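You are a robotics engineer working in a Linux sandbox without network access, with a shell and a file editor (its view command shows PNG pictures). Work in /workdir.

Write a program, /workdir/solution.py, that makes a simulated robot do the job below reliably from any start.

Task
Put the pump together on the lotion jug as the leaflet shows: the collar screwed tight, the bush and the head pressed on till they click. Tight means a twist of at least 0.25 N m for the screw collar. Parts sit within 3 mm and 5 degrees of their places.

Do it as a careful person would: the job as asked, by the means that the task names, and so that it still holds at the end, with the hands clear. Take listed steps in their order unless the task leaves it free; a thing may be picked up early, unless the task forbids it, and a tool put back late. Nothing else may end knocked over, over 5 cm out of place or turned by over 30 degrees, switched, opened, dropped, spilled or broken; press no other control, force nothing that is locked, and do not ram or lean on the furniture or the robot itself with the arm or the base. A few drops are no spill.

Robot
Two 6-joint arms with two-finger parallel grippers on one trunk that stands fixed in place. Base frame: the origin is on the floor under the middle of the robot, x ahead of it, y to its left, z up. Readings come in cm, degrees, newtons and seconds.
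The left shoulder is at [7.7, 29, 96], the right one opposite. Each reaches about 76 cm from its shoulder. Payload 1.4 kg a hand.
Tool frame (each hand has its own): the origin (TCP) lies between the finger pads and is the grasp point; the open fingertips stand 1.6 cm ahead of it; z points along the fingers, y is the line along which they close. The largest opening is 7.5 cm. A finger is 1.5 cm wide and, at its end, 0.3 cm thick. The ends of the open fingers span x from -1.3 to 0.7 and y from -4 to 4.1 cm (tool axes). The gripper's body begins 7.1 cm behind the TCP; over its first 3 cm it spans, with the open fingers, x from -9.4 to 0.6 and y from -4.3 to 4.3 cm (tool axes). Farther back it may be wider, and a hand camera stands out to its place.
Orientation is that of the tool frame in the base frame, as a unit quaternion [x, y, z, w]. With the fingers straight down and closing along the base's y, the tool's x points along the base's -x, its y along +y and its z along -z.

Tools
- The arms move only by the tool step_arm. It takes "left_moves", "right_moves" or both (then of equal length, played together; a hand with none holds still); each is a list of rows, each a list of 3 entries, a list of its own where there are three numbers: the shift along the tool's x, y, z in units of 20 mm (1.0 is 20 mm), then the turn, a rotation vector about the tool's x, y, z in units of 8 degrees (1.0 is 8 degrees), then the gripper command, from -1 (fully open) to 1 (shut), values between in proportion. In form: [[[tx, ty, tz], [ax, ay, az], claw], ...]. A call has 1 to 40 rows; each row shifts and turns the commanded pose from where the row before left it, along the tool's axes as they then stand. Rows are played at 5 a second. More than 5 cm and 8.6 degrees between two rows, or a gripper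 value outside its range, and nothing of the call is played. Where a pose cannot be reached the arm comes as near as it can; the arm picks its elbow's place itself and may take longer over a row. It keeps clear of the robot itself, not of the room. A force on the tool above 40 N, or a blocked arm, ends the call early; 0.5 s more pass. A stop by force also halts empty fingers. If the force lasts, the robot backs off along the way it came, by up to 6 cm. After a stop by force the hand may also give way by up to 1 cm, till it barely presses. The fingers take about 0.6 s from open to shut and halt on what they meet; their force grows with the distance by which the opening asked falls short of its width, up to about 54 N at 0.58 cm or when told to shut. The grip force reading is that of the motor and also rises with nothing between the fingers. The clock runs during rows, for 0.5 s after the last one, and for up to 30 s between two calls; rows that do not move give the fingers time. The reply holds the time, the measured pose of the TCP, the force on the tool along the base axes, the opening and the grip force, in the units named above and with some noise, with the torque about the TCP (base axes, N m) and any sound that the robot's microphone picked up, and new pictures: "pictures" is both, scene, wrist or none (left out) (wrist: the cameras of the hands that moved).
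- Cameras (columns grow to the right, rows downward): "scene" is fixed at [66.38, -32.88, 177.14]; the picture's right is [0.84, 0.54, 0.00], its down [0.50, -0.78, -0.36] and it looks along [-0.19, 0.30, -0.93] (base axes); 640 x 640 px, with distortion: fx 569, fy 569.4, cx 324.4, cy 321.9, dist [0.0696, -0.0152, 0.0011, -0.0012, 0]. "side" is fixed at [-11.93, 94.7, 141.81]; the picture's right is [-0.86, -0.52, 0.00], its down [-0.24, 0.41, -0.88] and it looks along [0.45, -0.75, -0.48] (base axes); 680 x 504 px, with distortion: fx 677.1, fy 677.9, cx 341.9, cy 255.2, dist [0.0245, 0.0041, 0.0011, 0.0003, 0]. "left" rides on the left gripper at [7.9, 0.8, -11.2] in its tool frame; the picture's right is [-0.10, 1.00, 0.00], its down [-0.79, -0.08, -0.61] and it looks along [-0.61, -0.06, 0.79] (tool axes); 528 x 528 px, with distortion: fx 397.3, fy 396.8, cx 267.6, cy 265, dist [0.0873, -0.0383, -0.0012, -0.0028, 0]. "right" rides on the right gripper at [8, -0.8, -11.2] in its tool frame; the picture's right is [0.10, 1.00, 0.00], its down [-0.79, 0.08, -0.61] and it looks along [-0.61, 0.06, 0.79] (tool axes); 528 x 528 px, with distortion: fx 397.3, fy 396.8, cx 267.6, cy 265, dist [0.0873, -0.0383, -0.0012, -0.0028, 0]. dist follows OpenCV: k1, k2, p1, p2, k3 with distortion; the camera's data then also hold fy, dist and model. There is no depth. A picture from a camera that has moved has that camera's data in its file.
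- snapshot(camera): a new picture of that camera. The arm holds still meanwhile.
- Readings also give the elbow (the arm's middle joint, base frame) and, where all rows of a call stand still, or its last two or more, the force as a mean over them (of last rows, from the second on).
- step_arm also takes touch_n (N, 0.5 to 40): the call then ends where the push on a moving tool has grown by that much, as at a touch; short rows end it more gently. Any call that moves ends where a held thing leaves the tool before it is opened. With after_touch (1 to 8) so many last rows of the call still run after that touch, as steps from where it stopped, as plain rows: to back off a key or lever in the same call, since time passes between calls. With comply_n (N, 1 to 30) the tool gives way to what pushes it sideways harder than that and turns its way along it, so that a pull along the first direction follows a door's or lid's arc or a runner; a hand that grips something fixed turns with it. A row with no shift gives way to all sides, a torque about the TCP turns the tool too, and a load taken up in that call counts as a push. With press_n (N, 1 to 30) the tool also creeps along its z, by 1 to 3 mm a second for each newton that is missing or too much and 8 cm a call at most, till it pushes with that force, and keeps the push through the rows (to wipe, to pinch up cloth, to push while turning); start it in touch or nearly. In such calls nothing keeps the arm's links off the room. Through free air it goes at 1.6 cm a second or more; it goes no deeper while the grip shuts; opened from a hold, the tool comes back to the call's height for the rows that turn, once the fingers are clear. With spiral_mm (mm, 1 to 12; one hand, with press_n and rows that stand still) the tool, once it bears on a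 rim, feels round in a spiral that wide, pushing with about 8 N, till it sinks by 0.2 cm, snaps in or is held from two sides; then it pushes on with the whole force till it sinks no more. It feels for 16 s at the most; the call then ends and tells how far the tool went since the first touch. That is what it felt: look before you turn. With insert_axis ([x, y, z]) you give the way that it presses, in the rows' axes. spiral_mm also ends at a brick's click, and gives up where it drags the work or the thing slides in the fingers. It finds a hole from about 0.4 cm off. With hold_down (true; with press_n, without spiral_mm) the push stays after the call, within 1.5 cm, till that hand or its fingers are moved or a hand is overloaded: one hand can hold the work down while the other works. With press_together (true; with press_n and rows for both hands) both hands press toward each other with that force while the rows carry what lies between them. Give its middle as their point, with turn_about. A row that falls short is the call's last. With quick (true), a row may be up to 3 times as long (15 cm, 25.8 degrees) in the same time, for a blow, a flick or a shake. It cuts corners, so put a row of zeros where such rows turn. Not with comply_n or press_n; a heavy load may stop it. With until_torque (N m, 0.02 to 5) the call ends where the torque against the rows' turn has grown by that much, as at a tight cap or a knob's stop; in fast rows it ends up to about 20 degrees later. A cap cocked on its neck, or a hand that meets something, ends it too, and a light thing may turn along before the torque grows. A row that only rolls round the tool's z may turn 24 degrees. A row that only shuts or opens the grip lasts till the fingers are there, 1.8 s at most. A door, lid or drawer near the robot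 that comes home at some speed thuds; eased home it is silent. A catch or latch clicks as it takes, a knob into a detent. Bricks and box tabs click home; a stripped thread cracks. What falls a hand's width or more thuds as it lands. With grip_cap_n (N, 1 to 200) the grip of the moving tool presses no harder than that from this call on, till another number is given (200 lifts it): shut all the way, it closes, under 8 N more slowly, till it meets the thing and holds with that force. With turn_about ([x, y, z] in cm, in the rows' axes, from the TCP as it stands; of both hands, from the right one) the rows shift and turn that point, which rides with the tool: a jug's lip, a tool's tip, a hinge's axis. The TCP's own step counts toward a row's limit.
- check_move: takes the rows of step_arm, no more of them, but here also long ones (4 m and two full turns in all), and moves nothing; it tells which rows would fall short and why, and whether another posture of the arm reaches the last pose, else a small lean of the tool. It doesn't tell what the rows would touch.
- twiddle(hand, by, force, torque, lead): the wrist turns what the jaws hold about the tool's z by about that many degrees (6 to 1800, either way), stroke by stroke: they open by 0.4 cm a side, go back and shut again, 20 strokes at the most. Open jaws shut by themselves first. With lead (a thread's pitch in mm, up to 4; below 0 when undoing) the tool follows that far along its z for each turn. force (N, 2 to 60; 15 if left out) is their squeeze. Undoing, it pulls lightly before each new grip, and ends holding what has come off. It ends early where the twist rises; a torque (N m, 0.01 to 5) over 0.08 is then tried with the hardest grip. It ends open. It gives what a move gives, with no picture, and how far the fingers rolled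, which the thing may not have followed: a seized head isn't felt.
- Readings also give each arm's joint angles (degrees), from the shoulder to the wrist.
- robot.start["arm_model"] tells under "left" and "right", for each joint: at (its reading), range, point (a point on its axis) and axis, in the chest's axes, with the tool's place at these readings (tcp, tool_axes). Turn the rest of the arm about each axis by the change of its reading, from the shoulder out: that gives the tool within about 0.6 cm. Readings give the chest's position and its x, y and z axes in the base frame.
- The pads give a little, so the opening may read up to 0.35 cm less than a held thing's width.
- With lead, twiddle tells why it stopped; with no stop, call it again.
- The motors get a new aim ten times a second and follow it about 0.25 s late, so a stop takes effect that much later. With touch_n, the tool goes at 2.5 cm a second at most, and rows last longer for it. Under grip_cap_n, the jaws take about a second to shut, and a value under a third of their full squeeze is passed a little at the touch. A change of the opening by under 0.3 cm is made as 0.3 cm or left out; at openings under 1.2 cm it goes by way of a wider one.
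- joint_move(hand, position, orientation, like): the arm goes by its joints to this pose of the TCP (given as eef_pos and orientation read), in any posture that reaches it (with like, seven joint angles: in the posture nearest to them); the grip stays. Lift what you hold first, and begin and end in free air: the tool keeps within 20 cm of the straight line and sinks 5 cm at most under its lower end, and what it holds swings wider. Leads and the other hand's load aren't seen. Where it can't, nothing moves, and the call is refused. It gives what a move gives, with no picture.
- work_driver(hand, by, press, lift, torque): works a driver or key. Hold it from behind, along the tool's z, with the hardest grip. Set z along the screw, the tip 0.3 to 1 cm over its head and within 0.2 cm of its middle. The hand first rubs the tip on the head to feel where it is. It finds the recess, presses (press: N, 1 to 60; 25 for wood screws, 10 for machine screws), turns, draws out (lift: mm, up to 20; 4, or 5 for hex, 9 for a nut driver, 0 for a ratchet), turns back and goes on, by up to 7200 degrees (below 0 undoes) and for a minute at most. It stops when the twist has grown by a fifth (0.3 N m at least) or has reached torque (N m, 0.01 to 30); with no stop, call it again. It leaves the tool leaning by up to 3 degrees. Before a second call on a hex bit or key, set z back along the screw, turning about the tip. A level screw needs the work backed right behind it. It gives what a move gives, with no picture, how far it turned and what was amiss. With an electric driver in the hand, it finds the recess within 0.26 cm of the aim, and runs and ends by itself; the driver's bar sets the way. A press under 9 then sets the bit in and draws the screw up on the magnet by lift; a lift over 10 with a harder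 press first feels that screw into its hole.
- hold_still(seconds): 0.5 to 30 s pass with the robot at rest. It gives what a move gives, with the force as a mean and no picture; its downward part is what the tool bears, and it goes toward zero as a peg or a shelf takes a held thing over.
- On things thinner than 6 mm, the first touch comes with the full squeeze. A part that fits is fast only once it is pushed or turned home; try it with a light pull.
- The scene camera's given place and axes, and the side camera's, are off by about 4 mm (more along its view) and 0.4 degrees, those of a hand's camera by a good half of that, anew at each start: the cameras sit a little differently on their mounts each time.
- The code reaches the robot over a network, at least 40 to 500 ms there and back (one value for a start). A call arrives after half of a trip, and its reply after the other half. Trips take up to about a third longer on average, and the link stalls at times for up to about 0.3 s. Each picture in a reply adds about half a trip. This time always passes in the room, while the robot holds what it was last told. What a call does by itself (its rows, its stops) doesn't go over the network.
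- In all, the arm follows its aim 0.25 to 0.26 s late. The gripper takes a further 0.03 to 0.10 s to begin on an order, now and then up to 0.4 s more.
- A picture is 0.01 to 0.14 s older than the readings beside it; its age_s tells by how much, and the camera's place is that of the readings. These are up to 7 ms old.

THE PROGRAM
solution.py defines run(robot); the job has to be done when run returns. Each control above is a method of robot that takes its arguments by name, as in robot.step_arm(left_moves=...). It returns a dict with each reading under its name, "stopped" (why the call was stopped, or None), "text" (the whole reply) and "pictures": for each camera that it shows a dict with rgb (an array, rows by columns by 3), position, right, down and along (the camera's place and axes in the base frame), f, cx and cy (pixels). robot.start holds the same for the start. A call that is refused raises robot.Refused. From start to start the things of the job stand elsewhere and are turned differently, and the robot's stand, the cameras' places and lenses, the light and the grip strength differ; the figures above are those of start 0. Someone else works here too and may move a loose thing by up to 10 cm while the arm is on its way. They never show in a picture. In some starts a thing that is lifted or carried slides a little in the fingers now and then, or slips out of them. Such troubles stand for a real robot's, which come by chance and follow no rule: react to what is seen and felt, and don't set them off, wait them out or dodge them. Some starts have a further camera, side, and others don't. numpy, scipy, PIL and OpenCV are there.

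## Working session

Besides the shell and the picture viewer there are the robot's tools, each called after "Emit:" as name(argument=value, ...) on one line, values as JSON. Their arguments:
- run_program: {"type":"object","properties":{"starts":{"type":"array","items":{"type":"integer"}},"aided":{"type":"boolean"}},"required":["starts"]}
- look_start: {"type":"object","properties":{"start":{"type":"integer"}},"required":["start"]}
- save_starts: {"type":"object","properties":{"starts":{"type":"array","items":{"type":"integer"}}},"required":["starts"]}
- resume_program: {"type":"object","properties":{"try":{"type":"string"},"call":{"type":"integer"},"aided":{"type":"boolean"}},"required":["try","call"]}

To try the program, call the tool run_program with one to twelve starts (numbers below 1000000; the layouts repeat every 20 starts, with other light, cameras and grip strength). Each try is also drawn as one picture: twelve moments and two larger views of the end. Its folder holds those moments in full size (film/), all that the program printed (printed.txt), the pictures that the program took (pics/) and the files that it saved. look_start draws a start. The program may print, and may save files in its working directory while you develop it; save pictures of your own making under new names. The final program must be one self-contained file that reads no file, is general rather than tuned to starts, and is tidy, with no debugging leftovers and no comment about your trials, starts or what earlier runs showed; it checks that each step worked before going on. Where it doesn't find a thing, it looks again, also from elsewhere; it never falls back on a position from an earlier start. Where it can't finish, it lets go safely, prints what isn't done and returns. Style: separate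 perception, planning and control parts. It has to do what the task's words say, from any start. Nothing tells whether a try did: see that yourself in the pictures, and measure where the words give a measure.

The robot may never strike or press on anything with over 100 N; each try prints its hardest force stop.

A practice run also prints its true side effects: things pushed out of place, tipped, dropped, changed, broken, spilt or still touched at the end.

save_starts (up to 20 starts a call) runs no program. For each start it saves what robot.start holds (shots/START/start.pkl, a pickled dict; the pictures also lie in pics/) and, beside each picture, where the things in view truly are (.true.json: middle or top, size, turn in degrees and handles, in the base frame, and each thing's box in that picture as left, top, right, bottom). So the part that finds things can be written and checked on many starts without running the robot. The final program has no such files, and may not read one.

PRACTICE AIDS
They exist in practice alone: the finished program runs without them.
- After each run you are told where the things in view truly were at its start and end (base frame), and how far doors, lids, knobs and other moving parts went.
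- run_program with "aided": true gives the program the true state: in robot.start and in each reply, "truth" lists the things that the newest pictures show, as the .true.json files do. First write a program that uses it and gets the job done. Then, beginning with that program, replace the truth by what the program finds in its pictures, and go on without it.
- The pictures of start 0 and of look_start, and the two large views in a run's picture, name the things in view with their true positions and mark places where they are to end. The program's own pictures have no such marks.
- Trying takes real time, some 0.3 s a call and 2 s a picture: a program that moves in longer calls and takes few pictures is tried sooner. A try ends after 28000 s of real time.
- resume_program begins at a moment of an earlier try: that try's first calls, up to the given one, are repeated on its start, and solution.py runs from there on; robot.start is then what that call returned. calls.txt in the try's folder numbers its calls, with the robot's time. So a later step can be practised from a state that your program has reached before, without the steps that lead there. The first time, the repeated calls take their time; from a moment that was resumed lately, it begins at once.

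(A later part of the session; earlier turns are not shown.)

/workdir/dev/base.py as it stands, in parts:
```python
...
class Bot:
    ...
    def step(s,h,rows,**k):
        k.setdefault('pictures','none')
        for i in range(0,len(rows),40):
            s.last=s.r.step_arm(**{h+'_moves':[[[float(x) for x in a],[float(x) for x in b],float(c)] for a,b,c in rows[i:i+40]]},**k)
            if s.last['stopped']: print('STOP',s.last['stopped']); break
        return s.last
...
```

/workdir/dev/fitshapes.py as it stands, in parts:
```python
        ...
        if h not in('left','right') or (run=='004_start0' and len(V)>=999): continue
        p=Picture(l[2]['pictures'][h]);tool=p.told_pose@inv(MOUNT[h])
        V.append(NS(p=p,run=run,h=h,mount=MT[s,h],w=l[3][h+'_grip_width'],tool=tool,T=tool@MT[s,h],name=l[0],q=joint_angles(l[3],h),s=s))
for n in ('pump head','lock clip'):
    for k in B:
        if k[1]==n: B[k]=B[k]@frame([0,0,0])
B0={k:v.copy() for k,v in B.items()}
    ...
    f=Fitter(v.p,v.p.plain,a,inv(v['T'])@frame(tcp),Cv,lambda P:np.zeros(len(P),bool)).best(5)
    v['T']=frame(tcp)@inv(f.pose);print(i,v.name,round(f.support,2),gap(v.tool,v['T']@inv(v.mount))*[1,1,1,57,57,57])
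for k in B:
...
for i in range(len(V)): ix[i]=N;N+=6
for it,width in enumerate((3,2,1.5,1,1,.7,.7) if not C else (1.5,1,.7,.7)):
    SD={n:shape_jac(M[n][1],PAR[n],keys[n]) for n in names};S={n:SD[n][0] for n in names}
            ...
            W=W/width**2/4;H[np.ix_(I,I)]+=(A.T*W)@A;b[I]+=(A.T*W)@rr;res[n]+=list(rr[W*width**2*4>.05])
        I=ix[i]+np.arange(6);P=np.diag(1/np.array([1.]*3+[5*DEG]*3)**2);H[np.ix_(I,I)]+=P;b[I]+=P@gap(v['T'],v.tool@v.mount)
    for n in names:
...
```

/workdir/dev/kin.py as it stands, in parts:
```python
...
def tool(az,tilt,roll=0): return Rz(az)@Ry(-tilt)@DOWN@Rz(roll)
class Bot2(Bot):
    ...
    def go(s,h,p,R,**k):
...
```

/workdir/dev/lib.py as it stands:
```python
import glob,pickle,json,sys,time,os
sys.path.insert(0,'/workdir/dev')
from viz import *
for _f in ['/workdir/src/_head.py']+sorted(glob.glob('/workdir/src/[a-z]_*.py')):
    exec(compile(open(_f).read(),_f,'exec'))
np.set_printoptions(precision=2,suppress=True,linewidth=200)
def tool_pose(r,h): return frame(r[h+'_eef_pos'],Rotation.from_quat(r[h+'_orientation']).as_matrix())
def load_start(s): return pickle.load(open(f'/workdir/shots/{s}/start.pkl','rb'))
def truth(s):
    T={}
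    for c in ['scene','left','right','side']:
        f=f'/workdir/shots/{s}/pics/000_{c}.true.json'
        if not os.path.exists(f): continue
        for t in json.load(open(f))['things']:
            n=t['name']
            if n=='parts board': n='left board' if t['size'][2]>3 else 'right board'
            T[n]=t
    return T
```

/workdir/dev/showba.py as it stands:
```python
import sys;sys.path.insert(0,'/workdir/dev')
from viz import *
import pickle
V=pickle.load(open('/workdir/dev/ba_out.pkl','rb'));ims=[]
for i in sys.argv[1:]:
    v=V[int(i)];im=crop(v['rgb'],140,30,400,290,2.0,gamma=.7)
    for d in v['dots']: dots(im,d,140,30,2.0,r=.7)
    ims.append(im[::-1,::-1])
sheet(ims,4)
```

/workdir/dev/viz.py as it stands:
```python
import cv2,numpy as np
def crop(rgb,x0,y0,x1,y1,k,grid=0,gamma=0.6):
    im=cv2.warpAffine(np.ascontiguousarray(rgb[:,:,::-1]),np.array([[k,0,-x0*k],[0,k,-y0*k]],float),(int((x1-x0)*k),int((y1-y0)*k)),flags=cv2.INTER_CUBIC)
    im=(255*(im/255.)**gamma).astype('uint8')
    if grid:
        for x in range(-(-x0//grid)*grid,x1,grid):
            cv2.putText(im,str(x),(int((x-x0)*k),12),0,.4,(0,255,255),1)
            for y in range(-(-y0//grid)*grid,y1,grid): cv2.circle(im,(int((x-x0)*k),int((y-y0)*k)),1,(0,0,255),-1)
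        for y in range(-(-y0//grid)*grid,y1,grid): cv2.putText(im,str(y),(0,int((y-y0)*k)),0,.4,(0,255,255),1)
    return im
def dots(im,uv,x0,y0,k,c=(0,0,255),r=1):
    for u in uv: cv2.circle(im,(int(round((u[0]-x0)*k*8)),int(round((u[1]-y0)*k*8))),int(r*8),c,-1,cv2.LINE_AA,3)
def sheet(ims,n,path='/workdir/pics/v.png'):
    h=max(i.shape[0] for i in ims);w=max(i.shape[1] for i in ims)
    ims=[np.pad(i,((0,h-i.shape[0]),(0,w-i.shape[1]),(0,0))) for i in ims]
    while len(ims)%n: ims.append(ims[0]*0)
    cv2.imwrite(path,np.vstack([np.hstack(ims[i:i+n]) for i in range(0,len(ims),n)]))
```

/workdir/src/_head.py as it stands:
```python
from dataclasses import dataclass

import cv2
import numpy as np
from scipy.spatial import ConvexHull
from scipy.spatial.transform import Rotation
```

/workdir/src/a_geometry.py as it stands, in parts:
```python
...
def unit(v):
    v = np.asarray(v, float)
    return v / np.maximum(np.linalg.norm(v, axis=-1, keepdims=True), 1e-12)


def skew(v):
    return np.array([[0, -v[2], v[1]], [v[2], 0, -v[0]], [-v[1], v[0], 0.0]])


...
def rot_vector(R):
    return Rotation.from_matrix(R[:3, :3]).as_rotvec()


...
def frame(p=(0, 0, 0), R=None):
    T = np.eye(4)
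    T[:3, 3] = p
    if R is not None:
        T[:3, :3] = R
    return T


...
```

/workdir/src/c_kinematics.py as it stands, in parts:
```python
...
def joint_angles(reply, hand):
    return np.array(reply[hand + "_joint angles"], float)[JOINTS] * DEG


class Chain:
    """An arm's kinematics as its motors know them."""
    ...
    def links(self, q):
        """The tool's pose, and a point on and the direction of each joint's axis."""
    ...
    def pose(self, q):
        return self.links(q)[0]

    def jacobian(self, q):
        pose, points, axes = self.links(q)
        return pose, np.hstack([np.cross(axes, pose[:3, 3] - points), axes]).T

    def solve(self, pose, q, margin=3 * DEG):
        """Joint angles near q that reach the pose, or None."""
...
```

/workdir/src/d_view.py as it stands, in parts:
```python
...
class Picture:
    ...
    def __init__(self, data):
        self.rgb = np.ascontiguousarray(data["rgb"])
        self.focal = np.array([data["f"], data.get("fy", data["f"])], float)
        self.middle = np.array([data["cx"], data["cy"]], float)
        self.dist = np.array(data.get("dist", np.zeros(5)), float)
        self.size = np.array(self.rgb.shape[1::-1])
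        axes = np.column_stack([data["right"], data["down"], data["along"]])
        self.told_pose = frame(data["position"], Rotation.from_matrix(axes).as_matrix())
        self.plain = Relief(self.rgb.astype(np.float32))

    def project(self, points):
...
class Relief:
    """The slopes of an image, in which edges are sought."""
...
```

```bash
cd /workdir; export OMP_NUM_THREADS=1; sed -i "s/    v\['T'\]=frame(tcp)@inv(f.pose);print/    v.p.plain.nearness={};v['T']=frame(tcp)@inv(f.pose);print/" dev/fitshapes.py; sed -i "s/p=Picture(l\[2\]\['pictures'\]\[h\]);tool/p=Picture(l[2]['pictures'][h]);p.plain.slopes=[x for x in p.plain.slopes];tool/" dev/fitshapes.py; free -m; time python3 dev/fitshapes.py 006_start2:2 006_start5:5 006_start8:8 006_start16:16 > /tmp/o.txt; awk 'NR%6==0' /tmp/o.txt | head -30 | cut -c1-120; tail -n 66 /tmp/o.txt | cut -c1-330
```

```text
               total        used        free      shared  buff/cache   available
Mem:            3984         337        3427          13         436        3647
Swap:              0           0           0
5 neck gasket 0.7 [-0.24 -0.04  0.08 -1.47 -1.13  2.54]
11 pump piston 0.65 [-0.19  0.04  0.08 -1.17 -2.22  2.61]
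17 lotion jug 0.68 [-0.43 -0.33 -0.27 -1.55 -1.21  2.47]
23 survey 0.71 [-0.4  -0.25  0.09 -1.91  0.28  0.1 ]
29 screw collar 0.54 [ 0.04 -0.46  0.2  -1.84 -0.79 -0.41]
35 pump head 0.6 [-0.41 -0.15 -0.05 -2.28 -1.28 -0.74]
41 lotion jug 0.62 [-0.03 -0.08 -0.1  -2.2  -1.98 -0.84]
47 survey 0.77 [ 0.07 -0.41  0.05 -0.15 -3.23 -2.16]
53 neck gasket 0.65 [-0.07  0.06  0.39  0.65 -2.95 -1.88]
59 pump piston 0.69 [-0.09  0.17  0.43  0.98 -2.58 -1.86]
65 lotion jug 0.77 [-0.1  -0.52  0.26 -0.19 -2.81 -1.77]
71 survey 0.71 [-0.08  0.52  0.06 -2.62  1.77 -1.46]
77 guide bush 0.7 [ 0.3  -0.07 -0.04 -2.73  0.33 -0.58]
83 lock clip 0.64 [ 0.08  0.04 -0.04 -2.33  0.5  -0.04]
89 lotion jug 0.68 [ 0.24 -0.25 -0.64 -2.45 -0.19 -2.01]
95 survey 0.67 [-0.19  0.29 -0.32 -0.8   2.35  0.09]
101 pump spring 0.59 [-0.24 -0.01 -0.45 -1.49  2.43 -0.68]
107 lotion jug 0.74 [ 0.    0.62 -0.78  0.84  2.69 -0.28]
113 survey 0.74 [-0.05 -0.24  0.13 -0.9  -0.45  2.27]
119 screw collar 0.76 [ 0.02 -0.17  0.02 -1.57 -0.88  2.03]
125 pump head 0.93 [-0.12  0.11 -0.06 -1.19  0.38  2.45]
131 lotion jug 0.69 [-0.05  0.18 -0.22 -1.8  -1.16  1.87]
137 survey 0.65 [-0.26  0.14  0.04 -1.68  0.13 -0.38]
143 neck gasket 0.56 [-0.19  0.15  0.06 -1.68  0.33 -0.73]
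80 pump head 0.66 [-0.04  0.22 -0.44 -2.45  2.39 -0.24]
81 pump head 0.65 [ 0.17 -0.16 -0.58 -0.98  1.03 -0.27]
82 pump head 0.65 [ 0.07  0.18 -0.23 -2.71  1.92 -0.64]
83 lock clip 0.64 [ 0.08  0.04 -0.04 -2.33  0.5  -0.04]
84 lock clip 0.61 [-0.07 -0.12 -0.1  -2.4   0.87 -1.53]
85 lock clip 0.65 [-0.03  0.05 -0.04 -2.75  0.55 -0.73]
86 lotion jug 0.74 [ 0.28 -0.15 -0.43 -2.67 -1.06 -1.21]
87 lotion jug 0.67 [ 0.09 -0.08 -0.58 -2.98 -0.82 -1.23]
88 lotion jug 0.61 [ 0.16 -0.1  -0.52 -3.15 -0.76 -1.13]
89 lotion jug 0.68 [ 0.24 -0.25 -0.64 -2.45 -0.19 -2.01]
90 lotion jug 0.74 [ 0.28 -0.33 -0.54 -1.86 -0.38 -2.2 ]
91 lotion jug 0.65 [ 0.19 -0.12 -0.56 -2.93 -0.29 -1.57]
92 survey 0.72 [ 0.17 -0.59  0.14 -2.07  1.5   0.54]
93 survey 0.75 [ 0.03  0.22 -0.16 -0.6   2.64  0.5 ]
94 survey 0.65 [-0.09 -0.02 -0.11 -2.28  1.85  0.29]
95 survey 0.67 [-0.19  0.29 -0.32 -0.8   2.35  0.09]
96 survey 0.67 [-0.04  0.39 -0.32  0.83  2.61  0.31]
97 neck gasket 0.67 [-0.04  0.44 -0.21 -0.7   1.96  0.67]
98 neck gasket 0.69 [-0.23  0.29 -0.5  -0.94  2.33 -0.28]
99 neck gasket 0.59 [-0.12  0.35 -0.3  -0.95  2.27  0.18]
100 pump spring 0.68 [-0.11  0.27 -0.19 -1.39  1.85  0.72]
101 pump spring 0.59 [-0.24 -0.01 -0.45 -1.49  2.43 -0.68]
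102 pump spring 0.68 [ 0.    0.06 -0.19 -1.53  2.42  0.49]
103 pump piston 0.69 [ 0.02 -0.15 -0.09 -1.34  2.02  0.75]
104 pump piston 0.63 [-0.09 -0.53 -0.36 -1.39  1.89 -0.16]
105 pump piston 0.74 [-0.06 -0.25 -0.02 -2.45  2.09  0.68]
106 pump barrel 0.71 [-0.31 -0.2  -0.79 -1.06  2.62  3.03]
107 lotion jug 0.74 [ 0.    0.62 -0.78  0.84  2.69 -0.28]
108 lotion jug 0.77 [-0.08  0.97 -0.91  0.54  2.62 -0.01]
109 lotion jug 0.82 [ 0.26  0.78 -1.05  1.01  2.88 -0.25]
110 lotion jug 0.77 [ 0.03  0.57 -1.03  1.05  2.73 -0.51]
111 lotion jug 0.74 [-0.04  0.55 -0.98  0.75  2.72 -0.58]
112 lotion jug 0.84 [ 0.2   0.66 -0.85  1.02  2.64 -0.27]
113 survey 0.74 [-0.05 -0.24  0.13 -0.9  -0.45  2.27]
114 survey 0.71 [ 0.05  0.23  0.1  -1.2  -0.74  2.38]
115 survey 0.83 [ 0.06 -0.2  -0.11 -1.39 -0.33  2.3 ]
116 survey 0.69 [ 0.03 -0.12  0.   -1.22 -0.89  2.13]
117 survey 0.69 [-0.    0.02 -0.21 -0.97 -1.23  2.39]
118 screw collar 0.65 [-0.05  0.    0.08 -0.85 -0.39  2.55]
119 screw collar 0.76 [ 0.02 -0.17  0.02 -1.57 -0.88  2.03]
120 screw collar 0.77 [ 0.17 -0.02  0.1  -1.28 -1.3   2.22]
121 guide bush 0.68 [-0.06  0.04  0.1  -0.19  0.32  2.38]
122 guide bush 0.72 [-0.05 -0.29  0.07 -1.58 -0.3   1.83]
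123 guide bush 0.75 [ 0.13  0.02  0.03 -1.27 -1.13  2.29]
124 pump head 0.95 [-0.03  0.03 -0.02 -1.47  0.35  2.02]
125 pump head 0.93 [-0.12  0.11 -0.06 -1.19  0.38  2.45]
126 pump head 0.92 [ 0.06  0.06  0.12 -1.32  0.02  2.88]
127 lock clip 0.75 [-0.01  0.06  0.11 -0.8  -0.17  2.32]
128 lock clip 0.81 [-0.07 -0.07  0.14 -1.74  0.03  1.93]
129 lock clip 0.75 [ 0.2   0.19 -0.06 -1.09 -1.08  2.45]
130 lotion jug 0.64 [-0.04  0.08 -0.06 -1.67 -0.91  1.92]
131 lotion jug 0.69 [-0.05  0.18 -0.22 -1.8  -1.16  1.87]
132 lotion jug 0.65 [ 0.01  0.26 -0.12 -1.32 -1.81  2.03]
133 lotion jug 0.6 [ 0.   -0.07 -0.1  -2.15 -1.54  1.17]
134 lotion jug 0.56 [-0.12 -0.22  0.   -2.2  -0.67  0.64]
135 lotion jug 0.65 [ 0.02  0.13 -0.03 -1.56 -1.81  1.44]
136 survey 0.65 [-0.11  0.04  0.14 -1.65 -1.51 -0.42]
137 survey 0.65 [-0.26  0.14  0.04 -1.68  0.13 -0.38]
138 survey 0.6 [ 0.14  0.61  0.05 -2.41 -0.6  -1.72]
139 survey 0.55 [-0.14  0.3   0.01 -1.77  0.1  -1.07]
140 survey 0.65 [-0.26  0.04 -0.19 -1.01  0.86 -0.62]
141 neck gasket 0.63 [-0.01  0.31 -0.05 -1.76  0.28 -0.26]
142 neck gasket 0.66 [-0.28  0.17 -0.01 -1.3   0.44 -1.47]
143 neck gasket 0.56 [-0.19  0.15  0.06 -1.68  0.33 -0.73]
144 pump spring 0.63 [-0.01  0.02  0.15 -1.17 -0.69 -0.2 ]
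145 pump springbash:  1825 Killed                     python3 dev/fitshapes.py 006_start2:2 006_start5:5 006_start8:8 006_start16:16 > /tmp/o.txt

real	2m18.663s
user	2m1.016s
sys	0m8.733s
```

```bash
cd /workdir; export OMP_NUM_THREADS=1; python3 - <<'E'
s=open('src/d_view.py').read()
s=s.replace("""        self.plain = Relief(self.rgb.astype(np.float32))
""","""
    @cached_property
    def plain(self):
        return Relief(self.rgb.astype(np.float32))
""")
open('src/d_view.py','w').write(s)
s=open('src/_head.py').read()
s=s.replace("from dataclasses import dataclass\n","from dataclasses import dataclass\nfrom functools import cached_property\n")
open('src/_head.py','w').write(s)
s=open('dev/fitshapes.py').read()
s=s.replace("p.plain.slopes=[x for x in p.plain.slopes];","").replace("v.p.plain.nearness={};","del v.p.plain;")
s=s.replace("        I=ix[i]+np.arange(6);P=np.diag(1/np.array([1.]","        v.p.__dict__.pop('plain',0)\n        I=ix[i]+np.arange(6);P=np.diag(1/np.array([1.]")
s=s.replace("for k in B:\n    if k in C","for v in V: C[v.run,tuple(v.tool[:3,3].round(2))]=v['T']\nfresh=not os.path.exists(cache);pickle.dump(C,open(cache,'wb'))\nfor k in B:\n    if k in C").replace("if not C else","if fresh else")
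open('dev/fitshapes.py','w').write(s)
E
time python3 dev/fitshapes.py 006_start2:2 006_start5:5 006_start8:8 006_start16:16 > /tmp/o.txt;  tail -n 66 /tmp/o.txt | cut -c1-330 | grep -v "^('"
```

```text
0 {'gasket': 0.76, 'barrel': 0.62, 'ball': 0.62, 'piston': 0.69, 'bush': 0.66, 'collar': 0.74, 'clip': 0.54, 'head': 0.45, 'jug': 0.7, 'holder': 0.67, 'board': 0.58}
1 {'gasket': 0.58, 'barrel': 0.47, 'ball': 0.48, 'piston': 0.55, 'bush': 0.5, 'collar': 0.55, 'clip': 0.46, 'head': 0.38, 'jug': 0.54, 'holder': 0.55, 'board': 0.43}
2 {'gasket': 0.46, 'barrel': 0.38, 'ball': 0.39, 'piston': 0.43, 'bush': 0.4, 'collar': 0.42, 'clip': 0.41, 'head': 0.34, 'jug': 0.45, 'holder': 0.45, 'board': 0.35}
3 {'gasket': 0.45, 'barrel': 0.38, 'ball': 0.39, 'piston': 0.42, 'bush': 0.4, 'collar': 0.42, 'clip': 0.4, 'head': 0.34, 'jug': 0.44, 'holder': 0.46, 'board': 0.35}
neck gasket ri=1.693
pump barrel rt=0.501 zt=-2.098 rc=0.534 zc=-1.139 r=1.606 zf=4.751 zg=5.056 ri=1.420? rr=1.587 ch=0.097 ct=0.120
steel ball 
blue ball 
pump piston r=0.896 ri=0.646 z1=-2.253 c=0.113 cb=0.204 ct=0.004 R=1.305
guide bush ri=0.949 r=1.297 z=-0.071 c=0.079 cb=0.079 R=1.592
screw collar ri=1.652 R=2.695 c=0.115 zi=1.138 rb=2.417
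lock clip ri=0.955 R=1.277 slot=0.805 L=2.365 t=0.124
pump head r=1.254 z1=0.305 R=1.879 z2=1.191 z3=1.476? rs=0.420 x1=4.557 za=0.811 zb=0.684 x2=5.202 zc=-0.294
lotion jug ri=1.734 r=2.134 rt=2.200? zr=-1.929 zs=-2.291 rr=2.594 hx=5.175 cr=2.267 zb=-4.006? h1=5.060 z1=-3.107 h2=2.794? z2=-2.413?
jug holder h=7.472
left board h=12.736 tx=6.033 ty=-5.995 tr=1.049 ti=0.530 th=3.391 rx=6.035 ry=5.020 rr=1.876 ri=1.402 rh=0.470 px=-3.970 py=8.029 pr=0.790 ph=1.104 sx=-7.973 sy=1.026 sr=0.703 si=0.391 sh=0.580 gy=1.297 gw=0.269 gl=1.990
right board h=12.744 px=7.027 py=-5.509 pr=0.833 ph=1.120 sx=-7.985 sy=-0.504 sr=0.637 si=0.323 sh=0.594
real	1m9.234s
user	1m4.103s
sys	0m4.825s
```

```bash
cd /workdir; export OMP_NUM_THREADS=1; grep "^('" /tmp/o.txt | grep -E "head|clip|jug'|barrel" | cut -c1-130; python3 - <<'E'
import pickle
V=pickle.load(open('dev/ba_out.pkl','rb'))
print([(i,v['name'][-4:]) for i,v in enumerate(V) if v['s']==16])
E
```

```text
('006_start2', 'pump barrel') [ 0.01 -0.02 -0.    0.07 -0.14 -0.16]
('006_start2', 'lock clip') [ 0.06  0.03 -0.01 -0.01 -0.06  0.22]
('006_start2', 'pump head') [ 0.01  0.01  0.02  0.02 -0.06 -0.26]
('006_start2', 'lotion jug') [ 0.02  0.02 -0.01  0.03 -0.   -0.09]
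('006_start5', 'pump barrel') [ 0.01  0.08 -0.01 -0.05 -0.01 -1.05]
('006_start5', 'lock clip') [ 0.04 -0.04 -0.01  0.05 -0.05 -0.39]
('006_start5', 'pump head') [ 0.04  0.03  0.02  0.02 -0.04 -0.07]
('006_start5', 'lotion jug') [ 0.   -0.   -0.    0.05 -0.01  0.07]
('006_start8', 'pump barrel') [ 0.04  0.01  0.    0.08  0.19 -3.9 ]
('006_start8', 'lock clip') [-0.02 -0.02 -0.01  0.06 -0.07  0.39]
('006_start8', 'lotion jug') [-0.    0.01 -0.01  0.01 -0.04  0.06]
('006_start16', 'pump barrel') [ 0.   -0.01  0.01  0.03 -0.23  3.64]
('006_start16', 'lock clip') [-0.02 -0.   -0.02 -0.04 -0.07  0.18]
('006_start16', 'pump head') [-0.07  0.05  0.04  0.01 -0.01 -0.02]
('006_start16', 'lotion jug') [ 0.01  0.   -0.   -0.   -0.02 -0.06]
[(136, 'rvey'), (137, 'rvey'), (138, 'rvey'), (139, 'rvey'), (140, 'rvey'), (141, 'sket'), (142, 'sket'), (143, 'sket'), (144, 'ring'), (145, 'ring'), (146, 'ring'), (147, 'ston'), (148, 'ston'), (149, 'ston'), (150, 'rrel'), (151, 'rrel'), (152, 'rrel'), (153, ' jug'), (154, ' jug'), (155, ' jug'), (156, ' jug'), (157, ' jug'), (158, ' jug'), (159, 'rvey'), (160, 'rvey'), (161, 'rvey'), (162, 'rvey'), (163, 'rvey'), (164, 'llar'), (165, 'llar'), (166, 'llar'), (167, 'bush'), (168, 'bush'), (169, 'bush'), (170, 'head'), (171, 'head'), (172, 'head'), (173, 'clip'), (174, 'clip'), (175, 'clip'), (176, ' jug'), (177, ' jug'), (178, ' jug'), (179, ' jug'), (180, ' jug'), (181, ' jug')]
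```

```bash
cd /workdir; python3 dev/showba.py 151 152 154 156 157 171 174 148 142 168 30 15
```

```text
(no output)
```

View /workdir/pics/v.png

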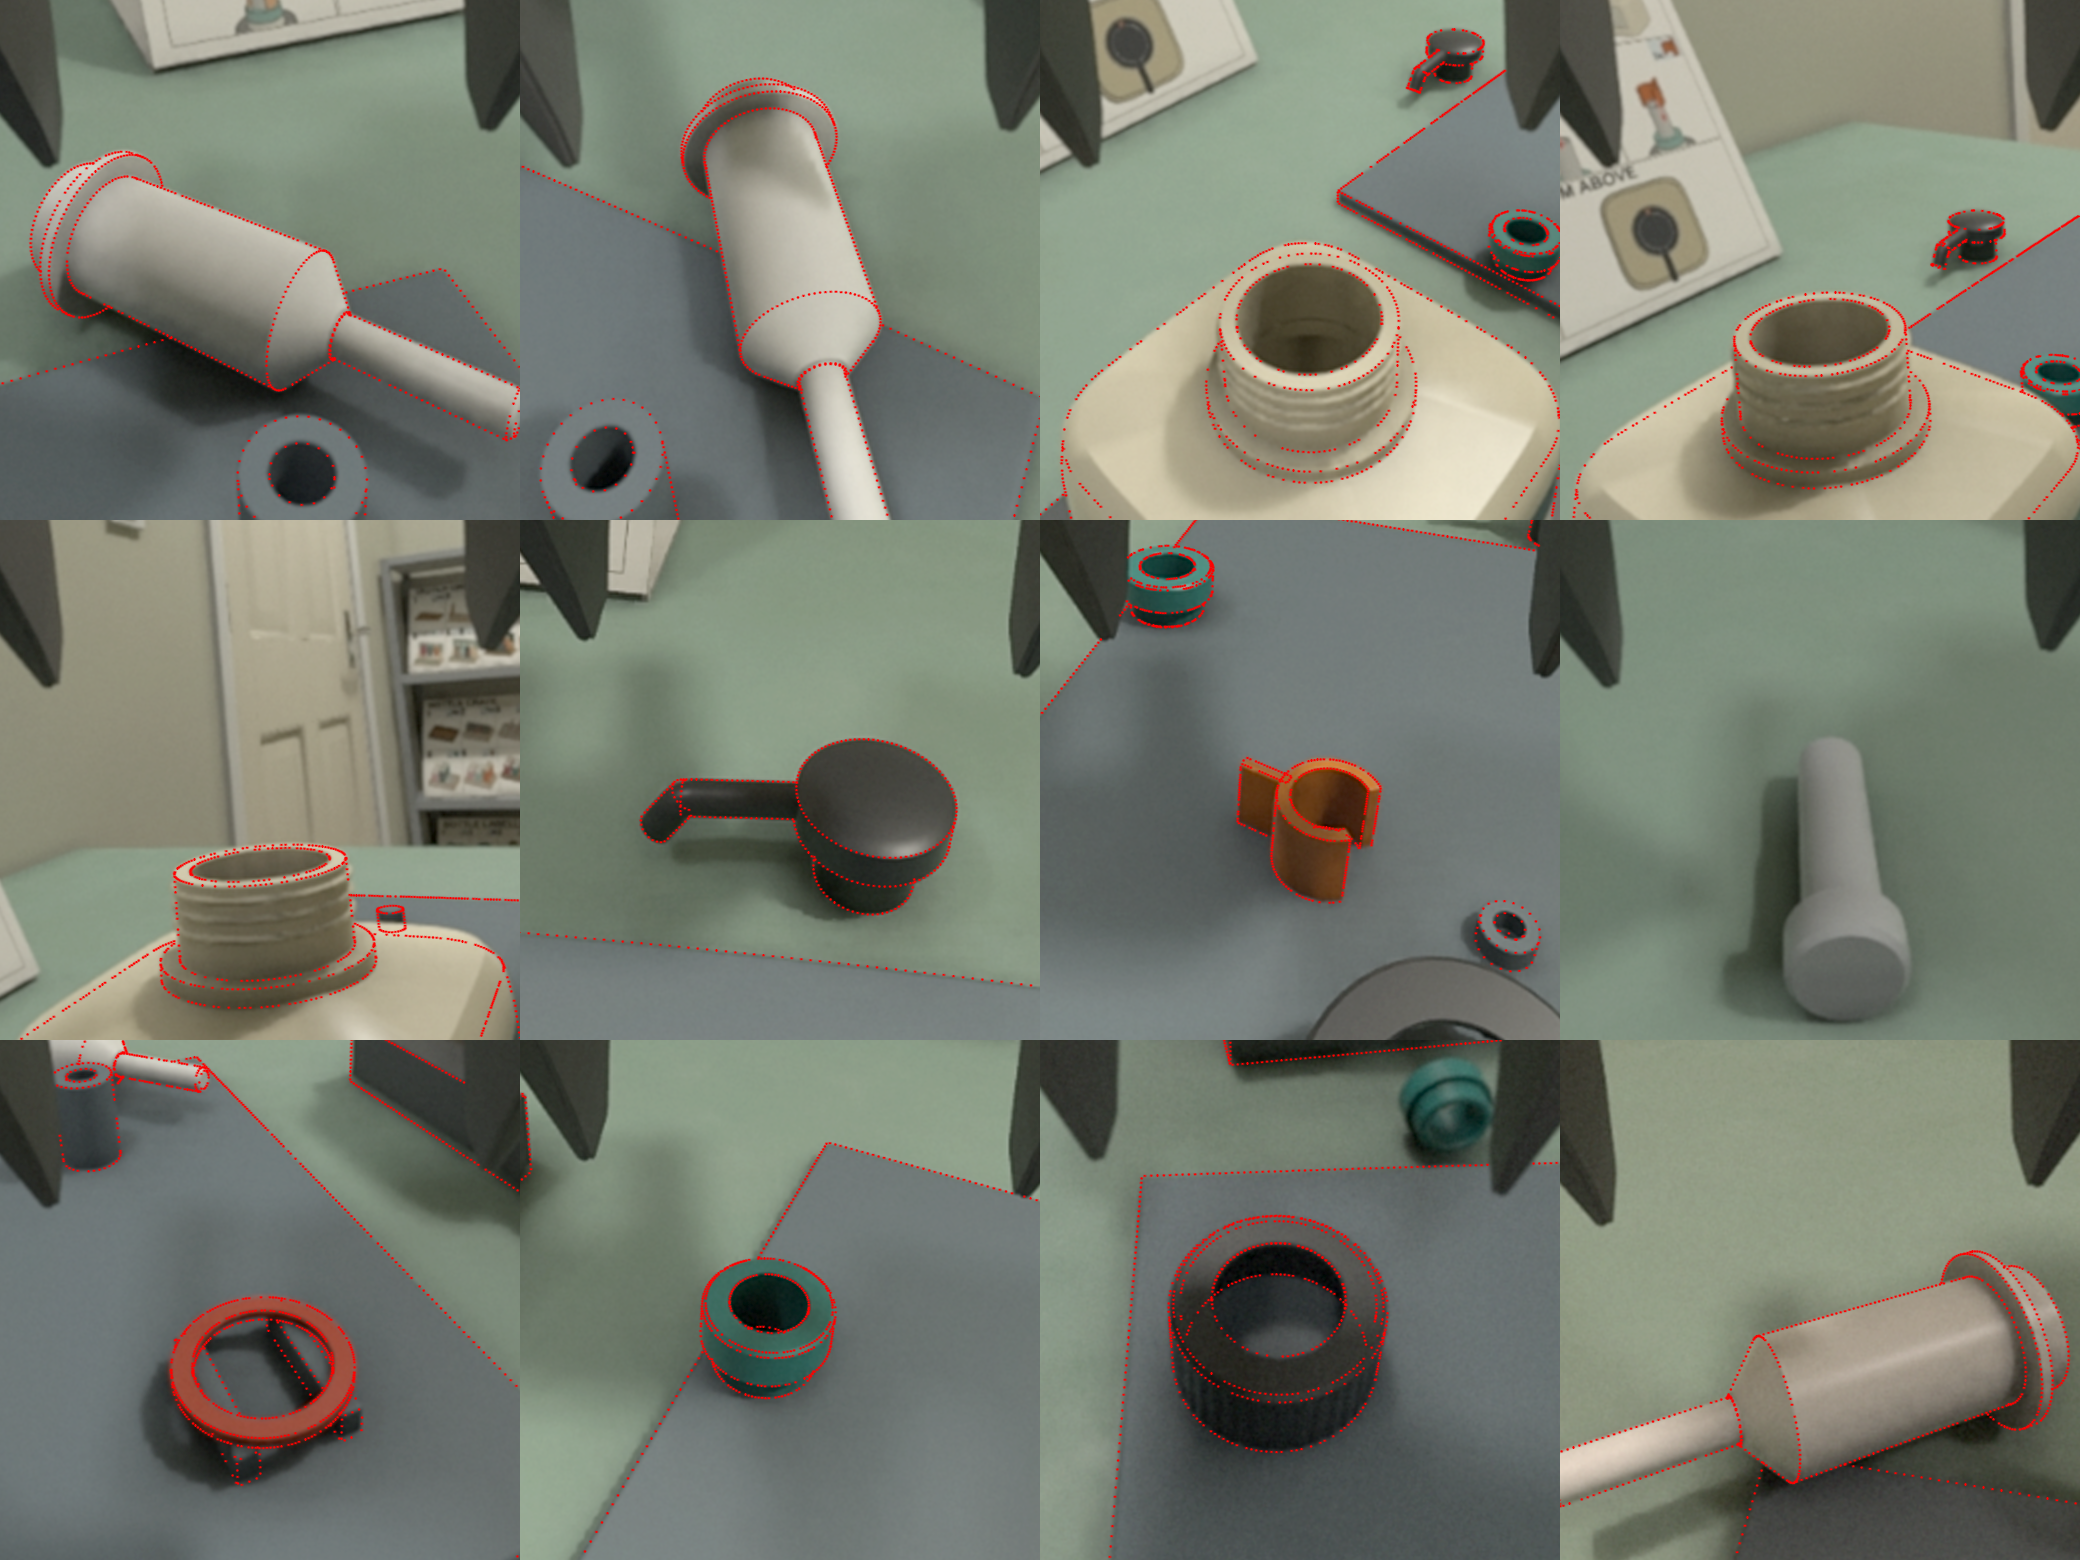

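```bash
cd /workdir; export OMP_NUM_THREADS=1; cat > dev/armerr.py <<'E'
import sys;sys.path.insert(0,'/workdir/dev')
from lib import *
V=pickle.load(open('/workdir/dev/ba_out.pkl','rb'))
for v in V: v.pop('rgb');v.pop('dots')
pickle.dump(V,open('/workdir/dev/ba_small.pkl','wb'))
for s in (2,5,8,16):
    st=load_start(s)
    for h in('left','right'):
        ch=Chain(st['arm_model'][h],frame(st['chest position'],np.array(st['chest axes']).T))
        W=[v for v in V if v['s']==s and v['h']==h]
        E=np.array([gap(ch.pose(v['q']),v['tool']) for v in W])
        print(s,h,'model-vs-read',E.mean(0)*[1,1,1,57,57,57],E.std(0)*[1,1,1,57,57,57])
        if s in(8,):
          for v in W:
            P,J=ch.jacobian(v['q']);e=gap(v['tool'],v['true'])
            print(v['name'][-6:],(v['q']/DEG).round(0),np.linalg.solve(J,e)/DEG,(np.sqrt(np.diag(v['cov']))*[1,1,1,57,57,57]).max().round(2))
E
python3 dev/armerr.py
```

```text
2 left model-vs-read [ 0.03 -0.08  0.02  0.06 -0.02  0.01] [0.05 0.05 0.04 0.06 0.12 0.09]
2 right model-vs-read [ 0.12 -0.02 -0.02  0.01 -0.04 -0.03] [0.05 0.05 0.04 0.07 0.08 0.09]
5 left model-vs-read [-0.04 -0.01  0.03 -0.04 -0.01  0.04] [0.07 0.04 0.04 0.07 0.16 0.14]
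5 right model-vs-read [-0.03 -0.05 -0.   -0.1   0.03  0.04] [0.06 0.03 0.04 0.1  0.12 0.15]
8 left model-vs-read [ 0.04  0.08  0.03  0.04  0.05 -0.01] [0.11 0.1  0.08 0.23 0.31 0.17]
survey [-19.   7.  88.  81.  88. -19.] [-0.54  1.81 -2.    2.24 -2.    0.12] 0.09
survey [20.  7. 87. 81. 91. 10.] [-1.17  1.79 -1.63  2.1  -1.47 -0.43] 0.09
survey [-12.  17.  79.  68.  90.  -2.] [-0.57  2.04 -2.73  2.99 -1.6   0.19] 0.12
survey [18. 20. 76. 69. 92.  8.] [-0.89  1.96 -2.29  2.64 -1.55 -0.38] 0.1
survey [43. 24. 66. 84. 93. 23.] [-1.12  1.68 -1.47  2.24 -1.38 -0.81] 0.1
gasket [ 16.  38.  85.  53.  87. -42.] [-1.19  1.78 -2.45  2.63 -1.47 -0.32] 0.11
gasket [ 13.  18. 118.  18.  90.   0.] [-1.09  1.6  -1.75  2.57 -1.84 -0.53] 0.08
gasket [ 14.  29.  99.  41. 101.  46.] [-1.15  1.64 -2.17  2.66 -1.71 -0.48] 0.08
spring [  6.  46.  71.  60.  86. -42.] [-0.9   2.18 -3.48  3.41 -1.47 -0.06] 0.08
spring [  2.  24. 108.  23.  90.   0.] [-0.63  1.74 -1.97  2.62 -1.83 -0.21] 0.07
spring [  3.  37.  87.  46. 101.  46.] [-0.9   1.78 -2.65  2.98 -1.85 -0.28] 0.08
piston [ -5.  26. 101.  50.  86. -42.] [-0.67  1.75 -2.38  2.67 -1.5   0.2 ] 0.08
piston [ -9.   5. 129.  21.  90.   0.] [-0.34  1.57 -1.55  2.26 -1.77  0.08] 0.06
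piston [ -7.  18. 112.  39. 101.  46.] [-1.01  1.72 -2.1   2.52 -2.34 -0.24] 0.11
barrel [-0. 70. 35. 29. 90. -0.] [-0.4   4.94 -9.42  7.31 -1.38 -0.06] 2.18
on jug [ 33.  39.  67.  40.  82. -12.] [-0.92  2.06 -2.53  3.19 -1.41 -0.65] 0.07
on jug [36. 60. 22. 72. 90.  0.] [-1.22  1.89 -2.32  2.93 -1.55 -0.65] 0.07
on jug [ 40.  42.  62.  44. 105.  23.] [-1.32  2.05 -2.17  2.69 -1.8  -0.87] 0.09
on jug [35. 24. 93. 17. 90. -0.] [-1.02  1.6  -1.35  2.47 -1.67 -0.75] 0.08
on jug [ 25.  20. 112.  -9.  64. -16.] [-1.04  1.4  -1.37  2.98 -1.7  -0.64] 0.09
on jug [ 42.  36.  62.  52. 108.  27.] [-1.18  1.7  -1.85  2.5  -1.66 -0.81] 0.08
8 right model-vs-read [-0.05  0.05  0.03 -0.    0.04 -0.  ] [0.08 0.04 0.05 0.1  0.23 0.22]
survey [-19.   7.  88.  81.  89. -19.] [ 0.03 -0.32 -0.11 -0.06  0.5  -2.31] 0.13
survey [20.  7. 87. 81. 91. 10.] [ 1.13 -0.1  -0.09 -0.18  1.17 -1.49] 0.12
survey [-13.  18.  79.  68.  89.  -2.] [ 0.28 -0.77  1.27 -1.17  0.79 -1.99] 0.14
survey [19. 20. 75. 70. 92.  8.] [ 0.61 -0.41  0.53 -0.56  1.14 -1.85] 0.07
survey [43. 24. 66. 84. 93. 23.] [ 0.7  -0.08  0.6  -0.81  1.21 -1.92] 0.09
collar [  2.  27. 102.  46.  93.  42.] [ 0.53 -0.38  0.23 -0.25  0.7  -2.13] 0.11
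collar [  6.   8. 131.  16.  90.  -0.] [ 0.54 -0.42  0.43 -0.48  1.01 -1.98] 0.07
collar [  5.  20. 114.  37.  79. -46.] [ 0.47 -0.49  0.36 -0.45  0.9  -2.03] 0.11
e bush [-11.  27. 104.  46.  93.  42.] [ 0.5  -0.24  0.3  -0.4   0.51 -2.16] 0.1
e bush [ -7.   6. 133.  16.  90.  -0.] [ 0.16 -0.41  0.38 -0.42  0.76 -2.08] 0.07
e bush [ -8.  19. 115.  36.  79. -46.] [ 0.55 -0.51  0.58 -0.72  0.72 -1.97] 0.1
p head [-3. 59. 52. 34. 98. 11.] [ 0.4  -0.1   0.47 -0.55  0.98 -1.84] 2.11
p head [-5. 56. 58. 31. 90. -1.] [ 0.49 -0.28  0.91 -0.71  0.71 -1.95] 1.66
p head [ -8.  62.  46.  40.  75. -22.] [ 0.64  0.02 -0.32  0.39  0.95 -2.34] 1.8
k clip [-3. 48. 68. 60. 93. 42.] [ 0.46 -0.17  0.03 -0.18  0.65 -2.11] 0.08
k clip [ -0.  26. 106.  22.  90.  -0.] [ 0.47 -0.21  0.34 -0.34  0.99 -1.91] 0.1
k clip [ -1.  39.  84.  47.  79. -46.] [ 0.62 -0.44  0.65 -0.76  0.87 -1.92] 0.09
on jug [ 32.  47.  49.  62. 100.  23.] [ 0.64  0.01  0.23 -0.42  1.19 -2.07] 0.09
on jug [30. 43. 54. 58. 90. -0.] [ 0.84 -0.08  0.63 -0.65  1.45 -1.95] 0.07
on jug [ 27.  50.  44.  66.  75. -35.] [ 0.85 -0.66  1.45 -1.26  1.45 -1.84] 0.06
on jug [ 30.  18. 102.  15.  90.   0.] [ 0.54  0.05  0.17 -0.25  1.26 -2.16] 0.1
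on jug [ 41.  14. 121. -12. 117.  17.] [ 0.5   0.09  0.15 -0.22  1.19 -2.29] 0.13
on jug [ 23.  28.  75.  47.  72. -27.] [ 0.8  -0.41  0.77 -0.87  1.46 -1.86] 0.07
16 left model-vs-read [ 0.06 -0.09  0.02  0.02  0.   -0.  ] [0.07 0.06 0.03 0.1  0.16 0.16]
16 right model-vs-read [ 0.07 -0.02  0.02 -0.01  0.04  0.01] [0.08 0.04 0.04 0.08 0.18 0.22]
```

```bash
cd /workdir; export OMP_NUM_THREADS=1; cat > dev/armerr2.py <<'E'
import sys;sys.path.insert(0,'/workdir/dev')
from lib import *
from scipy.optimize import minimize
V=pickle.load(open('/workdir/dev/ba_small.pkl','rb'))
def tw(point,p):  # 6x6: twist about point -> step at p
    A=np.eye(6);A[:3,3:]=-skew(p-point);return A
G=[]
for s in (2,5,8,16):
    st=load_start(s)
    for h in('left','right'):
        ch=Chain(st['arm_model'][h],frame(st['chest position'],np.array(st['chest axes']).T))
        W=[v for v in V if v['s']==s and v['h']==h]
        F={};E=[];N=[];Js=[];prev=None
        for v in W:
            if np.sqrt(np.diag(v['cov']))[3:].max()>.3*DEG: continue
            P,pts,ax=ch.links(v['q']);_,J=ch.jacobian(v['q']);p=P[:3,3];R=P[:3,:3]
            E.append(gap(v['tool'],v['true']));A=tw(v['cam'][:3,3],p);N.append(A@v['cov']@A.T);Js.append(J)
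            def add(k,x): F.setdefault(k,[]).append(np.reshape(x,(6,-1)))
            B=tw(pts[0],p);add('base t',B[:,:3]);add('base r',B[:,3:]*DEG)
            T=np.kron(np.eye(2),R);add('tool t',T[:,:3]);add('tool r',T[:,3:]*DEG)
            # gravity torque, normalised
            m=[(.8,(pts[1]+pts[2])/2,1),(.8,(pts[2]+pts[3])/2,2),(.5,pts[4],3),(.6,p-R@[3,0,9],5)]
            for j in range(6):
                add('off%d'%j,J[:,j]*DEG)
                add('gain',J[:,j]*DEG*(v['q'][j]-[0,.6,1.5,.8,1.57,0][j])) if 0 else None
                tq=sum(w*np.cross(c-pts[j],[0,0,-1])@ax[j] for w,c,k in m if k>=j)
                if j: add('grav%d'%j,J[:,j]*DEG*tq/20)
                add('gain%d'%j,J[:,j]*DEG*(v['q'][j]-[0,.6,1.5,.8,1.57,0][j]))
                if j in(1,2,3,4): add('sign%d'%j,J[:,j]*DEG*np.sign(tq))
            add('len',np.array([np.r_[unit(pts[j+1]-pts[j]),0,0,0] for j in(1,2,3)]).T)
            add('axis',np.hstack([tw(pts[j],p)[:,3:]@(np.eye(3)-np.outer(ax[j],ax[j]))@(lambda a:np.c_[a,np.cross(ax[1],a),ax[1]])(unit(pts[j]-pts[j-1]))*DEG for j in(2,3)]))
        G.append(dict(s=s,h=h,F={k:np.vstack(x) for k,x in F.items()},E=np.concatenate(E),N=N,J=Js))
from scipy.linalg import block_diag,cho_factor,cho_solve
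keys=list(G[0]['F'])+['play%d'%j for j in range(6)]+['noise','nt','nr']
for g in G:
    g['K']={k:f@f.T for k,f in g['F'].items()}
    for j in range(6): g['K']['play%d'%j]=block_diag(*[np.outer(J[:,j],J[:,j])*DEG**2 for J in g['J']])
    g['K']['noise']=block_diag(*g['N']);n=len(g['N'])
    g['K']['nt']=np.kron(np.eye(n),np.diag([1,1,1,0,0,0.]));g['K']['nr']=np.kron(np.eye(n),np.diag([0,0,0,1,1,1.])*DEG**2)
def nll(x):
    f=0;d=np.zeros(len(x))
    for g in G:
        K=sum(np.exp(2*a)*g['K'][k] for a,k in zip(x,keys))+1e-10*np.eye(len(g['E']));Ki=np.linalg.inv(K);al=Ki@g['E']
        f+=.5*g['E']@al+.5*np.linalg.slogdet(K)[1];Q=Ki-np.outer(al,al)
        d+=[np.exp(2*a)*np.sum(Q*g['K'][k]) for a,k in zip(x,keys)]
    return f,d
r=minimize(nll,np.log(np.full(len(keys),.2)),jac=True,method='L-BFGS-B',bounds=[(-6,2)]*len(keys))
print(r.fun,{k:round(float(np.exp(a)),3) for k,a in zip(keys,r.x)})
for g in G:
    K=sum(np.exp(2*a)*g['K'][k] for a,k in zip(r.x,keys));al=np.linalg.solve(K,g['E'])
    print(g['s'],g['h'][0],' '.join('%s=%s'%(k,np.round(np.exp(2*a)*g['F'][k].T@al,2)) for k,a in zip(keys,r.x) if k in g['F'] and np.exp(a)>.04))
pickle.dump((G,keys,r.x),open('/tmp/g.pkl','wb'))
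E
python3 dev/armerr2.py
```

```text
-3413.893118886058 {'base t': 0.443, 'base r': 0.649, 'tool t': 0.002, 'tool r': 0.09, 'off0': 0.006, 'gain0': 0.035, 'off1': 0.572, 'grav1': 0.055, 'gain1': 0.002, 'sign1': 0.572, 'off2': 0.004, 'grav2': 0.197, 'gain2': 0.002, 'sign2': 0.004, 'off3': 1.243, 'grav3': 0.835, 'gain3': 0.044, 'sign3': 1.243, 'off4': 1.782, 'grav4': 0.026, 'gain4': 0.321, 'sign4': 0.002, 'off5': 1.596, 'grav5': 0.2, 'gain5': 0.071, 'len': 0.086, 'axis': 0.049, 'play0': 0.128, 'play1': 0.055, 'play2': 0.002, 'play3': 0.054, 'play4': 0.018, 'play5': 0.002, 'noise': 1.189, 'nt': 0.013, 'nr': 0.016}
2 l base t=[-0.64  0.39 -0.05] base r=[ 0.17 -1.09  0.16] tool r=[ 0.02  0.09 -0.01] off1=[0.25] grav1=[0.02] sign1=[0.25] grav2=[0.28] off3=[-1.3] grav3=[0.36] gain3=[-0.03] sign3=[-1.3] off4=[-1.04] gain4=[-0.13] off5=[2.27] grav5=[-0.] gain5=[-0.05] len=[ 0.02 -0.07 -0.09] axis=[ 0.04 -0.03  0.   -0.01 -0.04 -0.  ]
2 r base t=[-0.08  0.25 -0.02] base r=[ 0.1  -0.92  0.78] tool r=[0.01 0.02 0.02] off1=[0.35] grav1=[0.05] sign1=[0.35] grav2=[0.12] off3=[-0.3] grav3=[0.77] gain3=[0.01] sign3=[-0.3] off4=[2.61] gain4=[-0.39] off5=[-0.03] grav5=[0.] gain5=[0.02] len=[ 0.05  0.   -0.11] axis=[-0.02  0.01 -0.    0.06  0.03 -0.  ]
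5 l base t=[-1.2  -0.21  0.08] base r=[ 0.16 -0.6   0.05] tool r=[-0.02  0.05 -0.  ] off1=[0.04] grav1=[0.07] sign1=[0.04] grav2=[0.06] off3=[-1.61] grav3=[0.83] gain3=[-0.] sign3=[-1.61] off4=[0.48] gain4=[-0.08] off5=[-2.09] grav5=[0.] gain5=[-0.04] len=[-0.02  0.06 -0.08] axis=[ 0.03 -0.04  0.    0.    0.06  0.  ]
5 r base t=[ 0.6   0.33 -0.21] base r=[ 0.01 -1.08  0.66] tool r=[0.03 0.04 0.02] off1=[0.35] grav1=[0.06] sign1=[0.35] grav2=[0.08] off3=[0.43] grav3=[0.71] gain3=[-0.01] sign3=[0.43] off4=[2.45] gain4=[-0.39] off5=[0.91] grav5=[-0.] gain5=[-0.03] len=[ 0.04 -0.03 -0.04] axis=[-0.01  0.   -0.   -0.01  0.03 -0.  ]
8 l base t=[ 0.77  0.09 -0.35] base r=[ 0.22 -0.85  0.75] tool r=[ 0.    0.11 -0.02] off1=[0.7] grav1=[-0.01] sign1=[0.7] grav2=[-0.34] off3=[0.98] grav3=[1.3] gain3=[0.01] sign3=[0.98] off4=[-1.88] gain4=[-0.29] off5=[-0.02] grav5=[-0.] gain5=[-0.09] len=[ 0.04 -0.04 -0.24] axis=[-0.03 -0.02  0.    0.    0.05 -0.  ]
8 r base t=[-0.08  0.06 -0.09] base r=[-0.1  -0.79  0.31] tool r=[ 0.15  0.04 -0.01] off1=[0.3] grav1=[0.04] sign1=[0.3] grav2=[0.02] off3=[-0.28] grav3=[0.37] gain3=[-0.04] sign3=[-0.28] off4=[0.61] gain4=[-0.28] off5=[-2.17] grav5=[-0.] gain5=[-0.07] len=[ 0.04  0.   -0.07] axis=[-0.01  0.01  0.    0.03  0.01  0.  ]
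16 l base t=[-0.11  0.44 -0.1 ] base r=[ 0.02 -1.02  0.47] tool r=[-0.07  0.04 -0.01] off1=[0.36] grav1=[0.06] sign1=[0.36] grav2=[0.11] off3=[-0.34] grav3=[1.08] gain3=[0.02] sign3=[-0.34] off4=[-2.13] gain4=[-0.3] off5=[-0.81] grav5=[0.] gain5=[-0.05] len=[ 0.09  0.08 -0.07] axis=[-0.04 -0.03  0.    0.03  0.   -0.  ]
16 r base t=[ 0.81  0.59 -0.24] base r=[ 0.31 -1.38  0.15] tool r=[0.17 0.12 0.01] off1=[0.49] grav1=[0.05] sign1=[0.49] grav2=[0.2] off3=[0.67] grav3=[0.58] gain3=[-0.01] sign3=[0.67] off4=[1.66] gain4=[-0.25] off5=[-2.14] grav5=[0.] gain5=[-0.09] len=[ 0.02 -0.05 -0.08] axis=[0.01 0.01 0.   0.03 0.06 0.  ]
```

```bash
cd /workdir
cat > solution.py <<'E'
exec(open('/workdir/dev/lib.py').read())
exec(open('/workdir/dev/base.py').read());exec(open('/workdir/dev/kin.py').read())
def run(robot):
    b=Bot2(robot);h='right';rng=np.random.default_rng(0)
    ch=Chain(robot.start['arm_model'][h],frame([0,0,96]));log=[]
    for p,R in (([45,-8,97],tool(30,30)),([40,-35,85],tool(0,10))):
        b.go(h,p,R)
        qc=ch.solve(tool_pose(b.last,h),joint_angles(b.last,h))
        steps=[np.full(6,.06)]*16+[np.full(6,-.06)]*24+[rng.normal(size=6)*rng.choice([.1,.25,.6]) for _ in range(70)]
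        L=[(qc,tool_pose(b.last,h),joint_angles(b.last,h),b.last[h+'_force'],b.last['time'])]
        for k,d in enumerate(steps):
            q2=qc+d*DEG;D=inv(ch.pose(qc))@ch.pose(q2);qc=q2
            r=b.step(h,[[D[:3,3]/2,rot_vector(D)/DEG/8,-1]]+([[[0,0,0],[0,0,0],-1]]*2 if k%2 and k>40 else []))
            L.append((qc,tool_pose(r,h),joint_angles(r,h),r[h+'_force'],r['time']))
        log.append(L)
    pickle.dump((robot.start['arm_model'][h],log),open('log.pkl','wb'))
E
```

```text
(no output)
```

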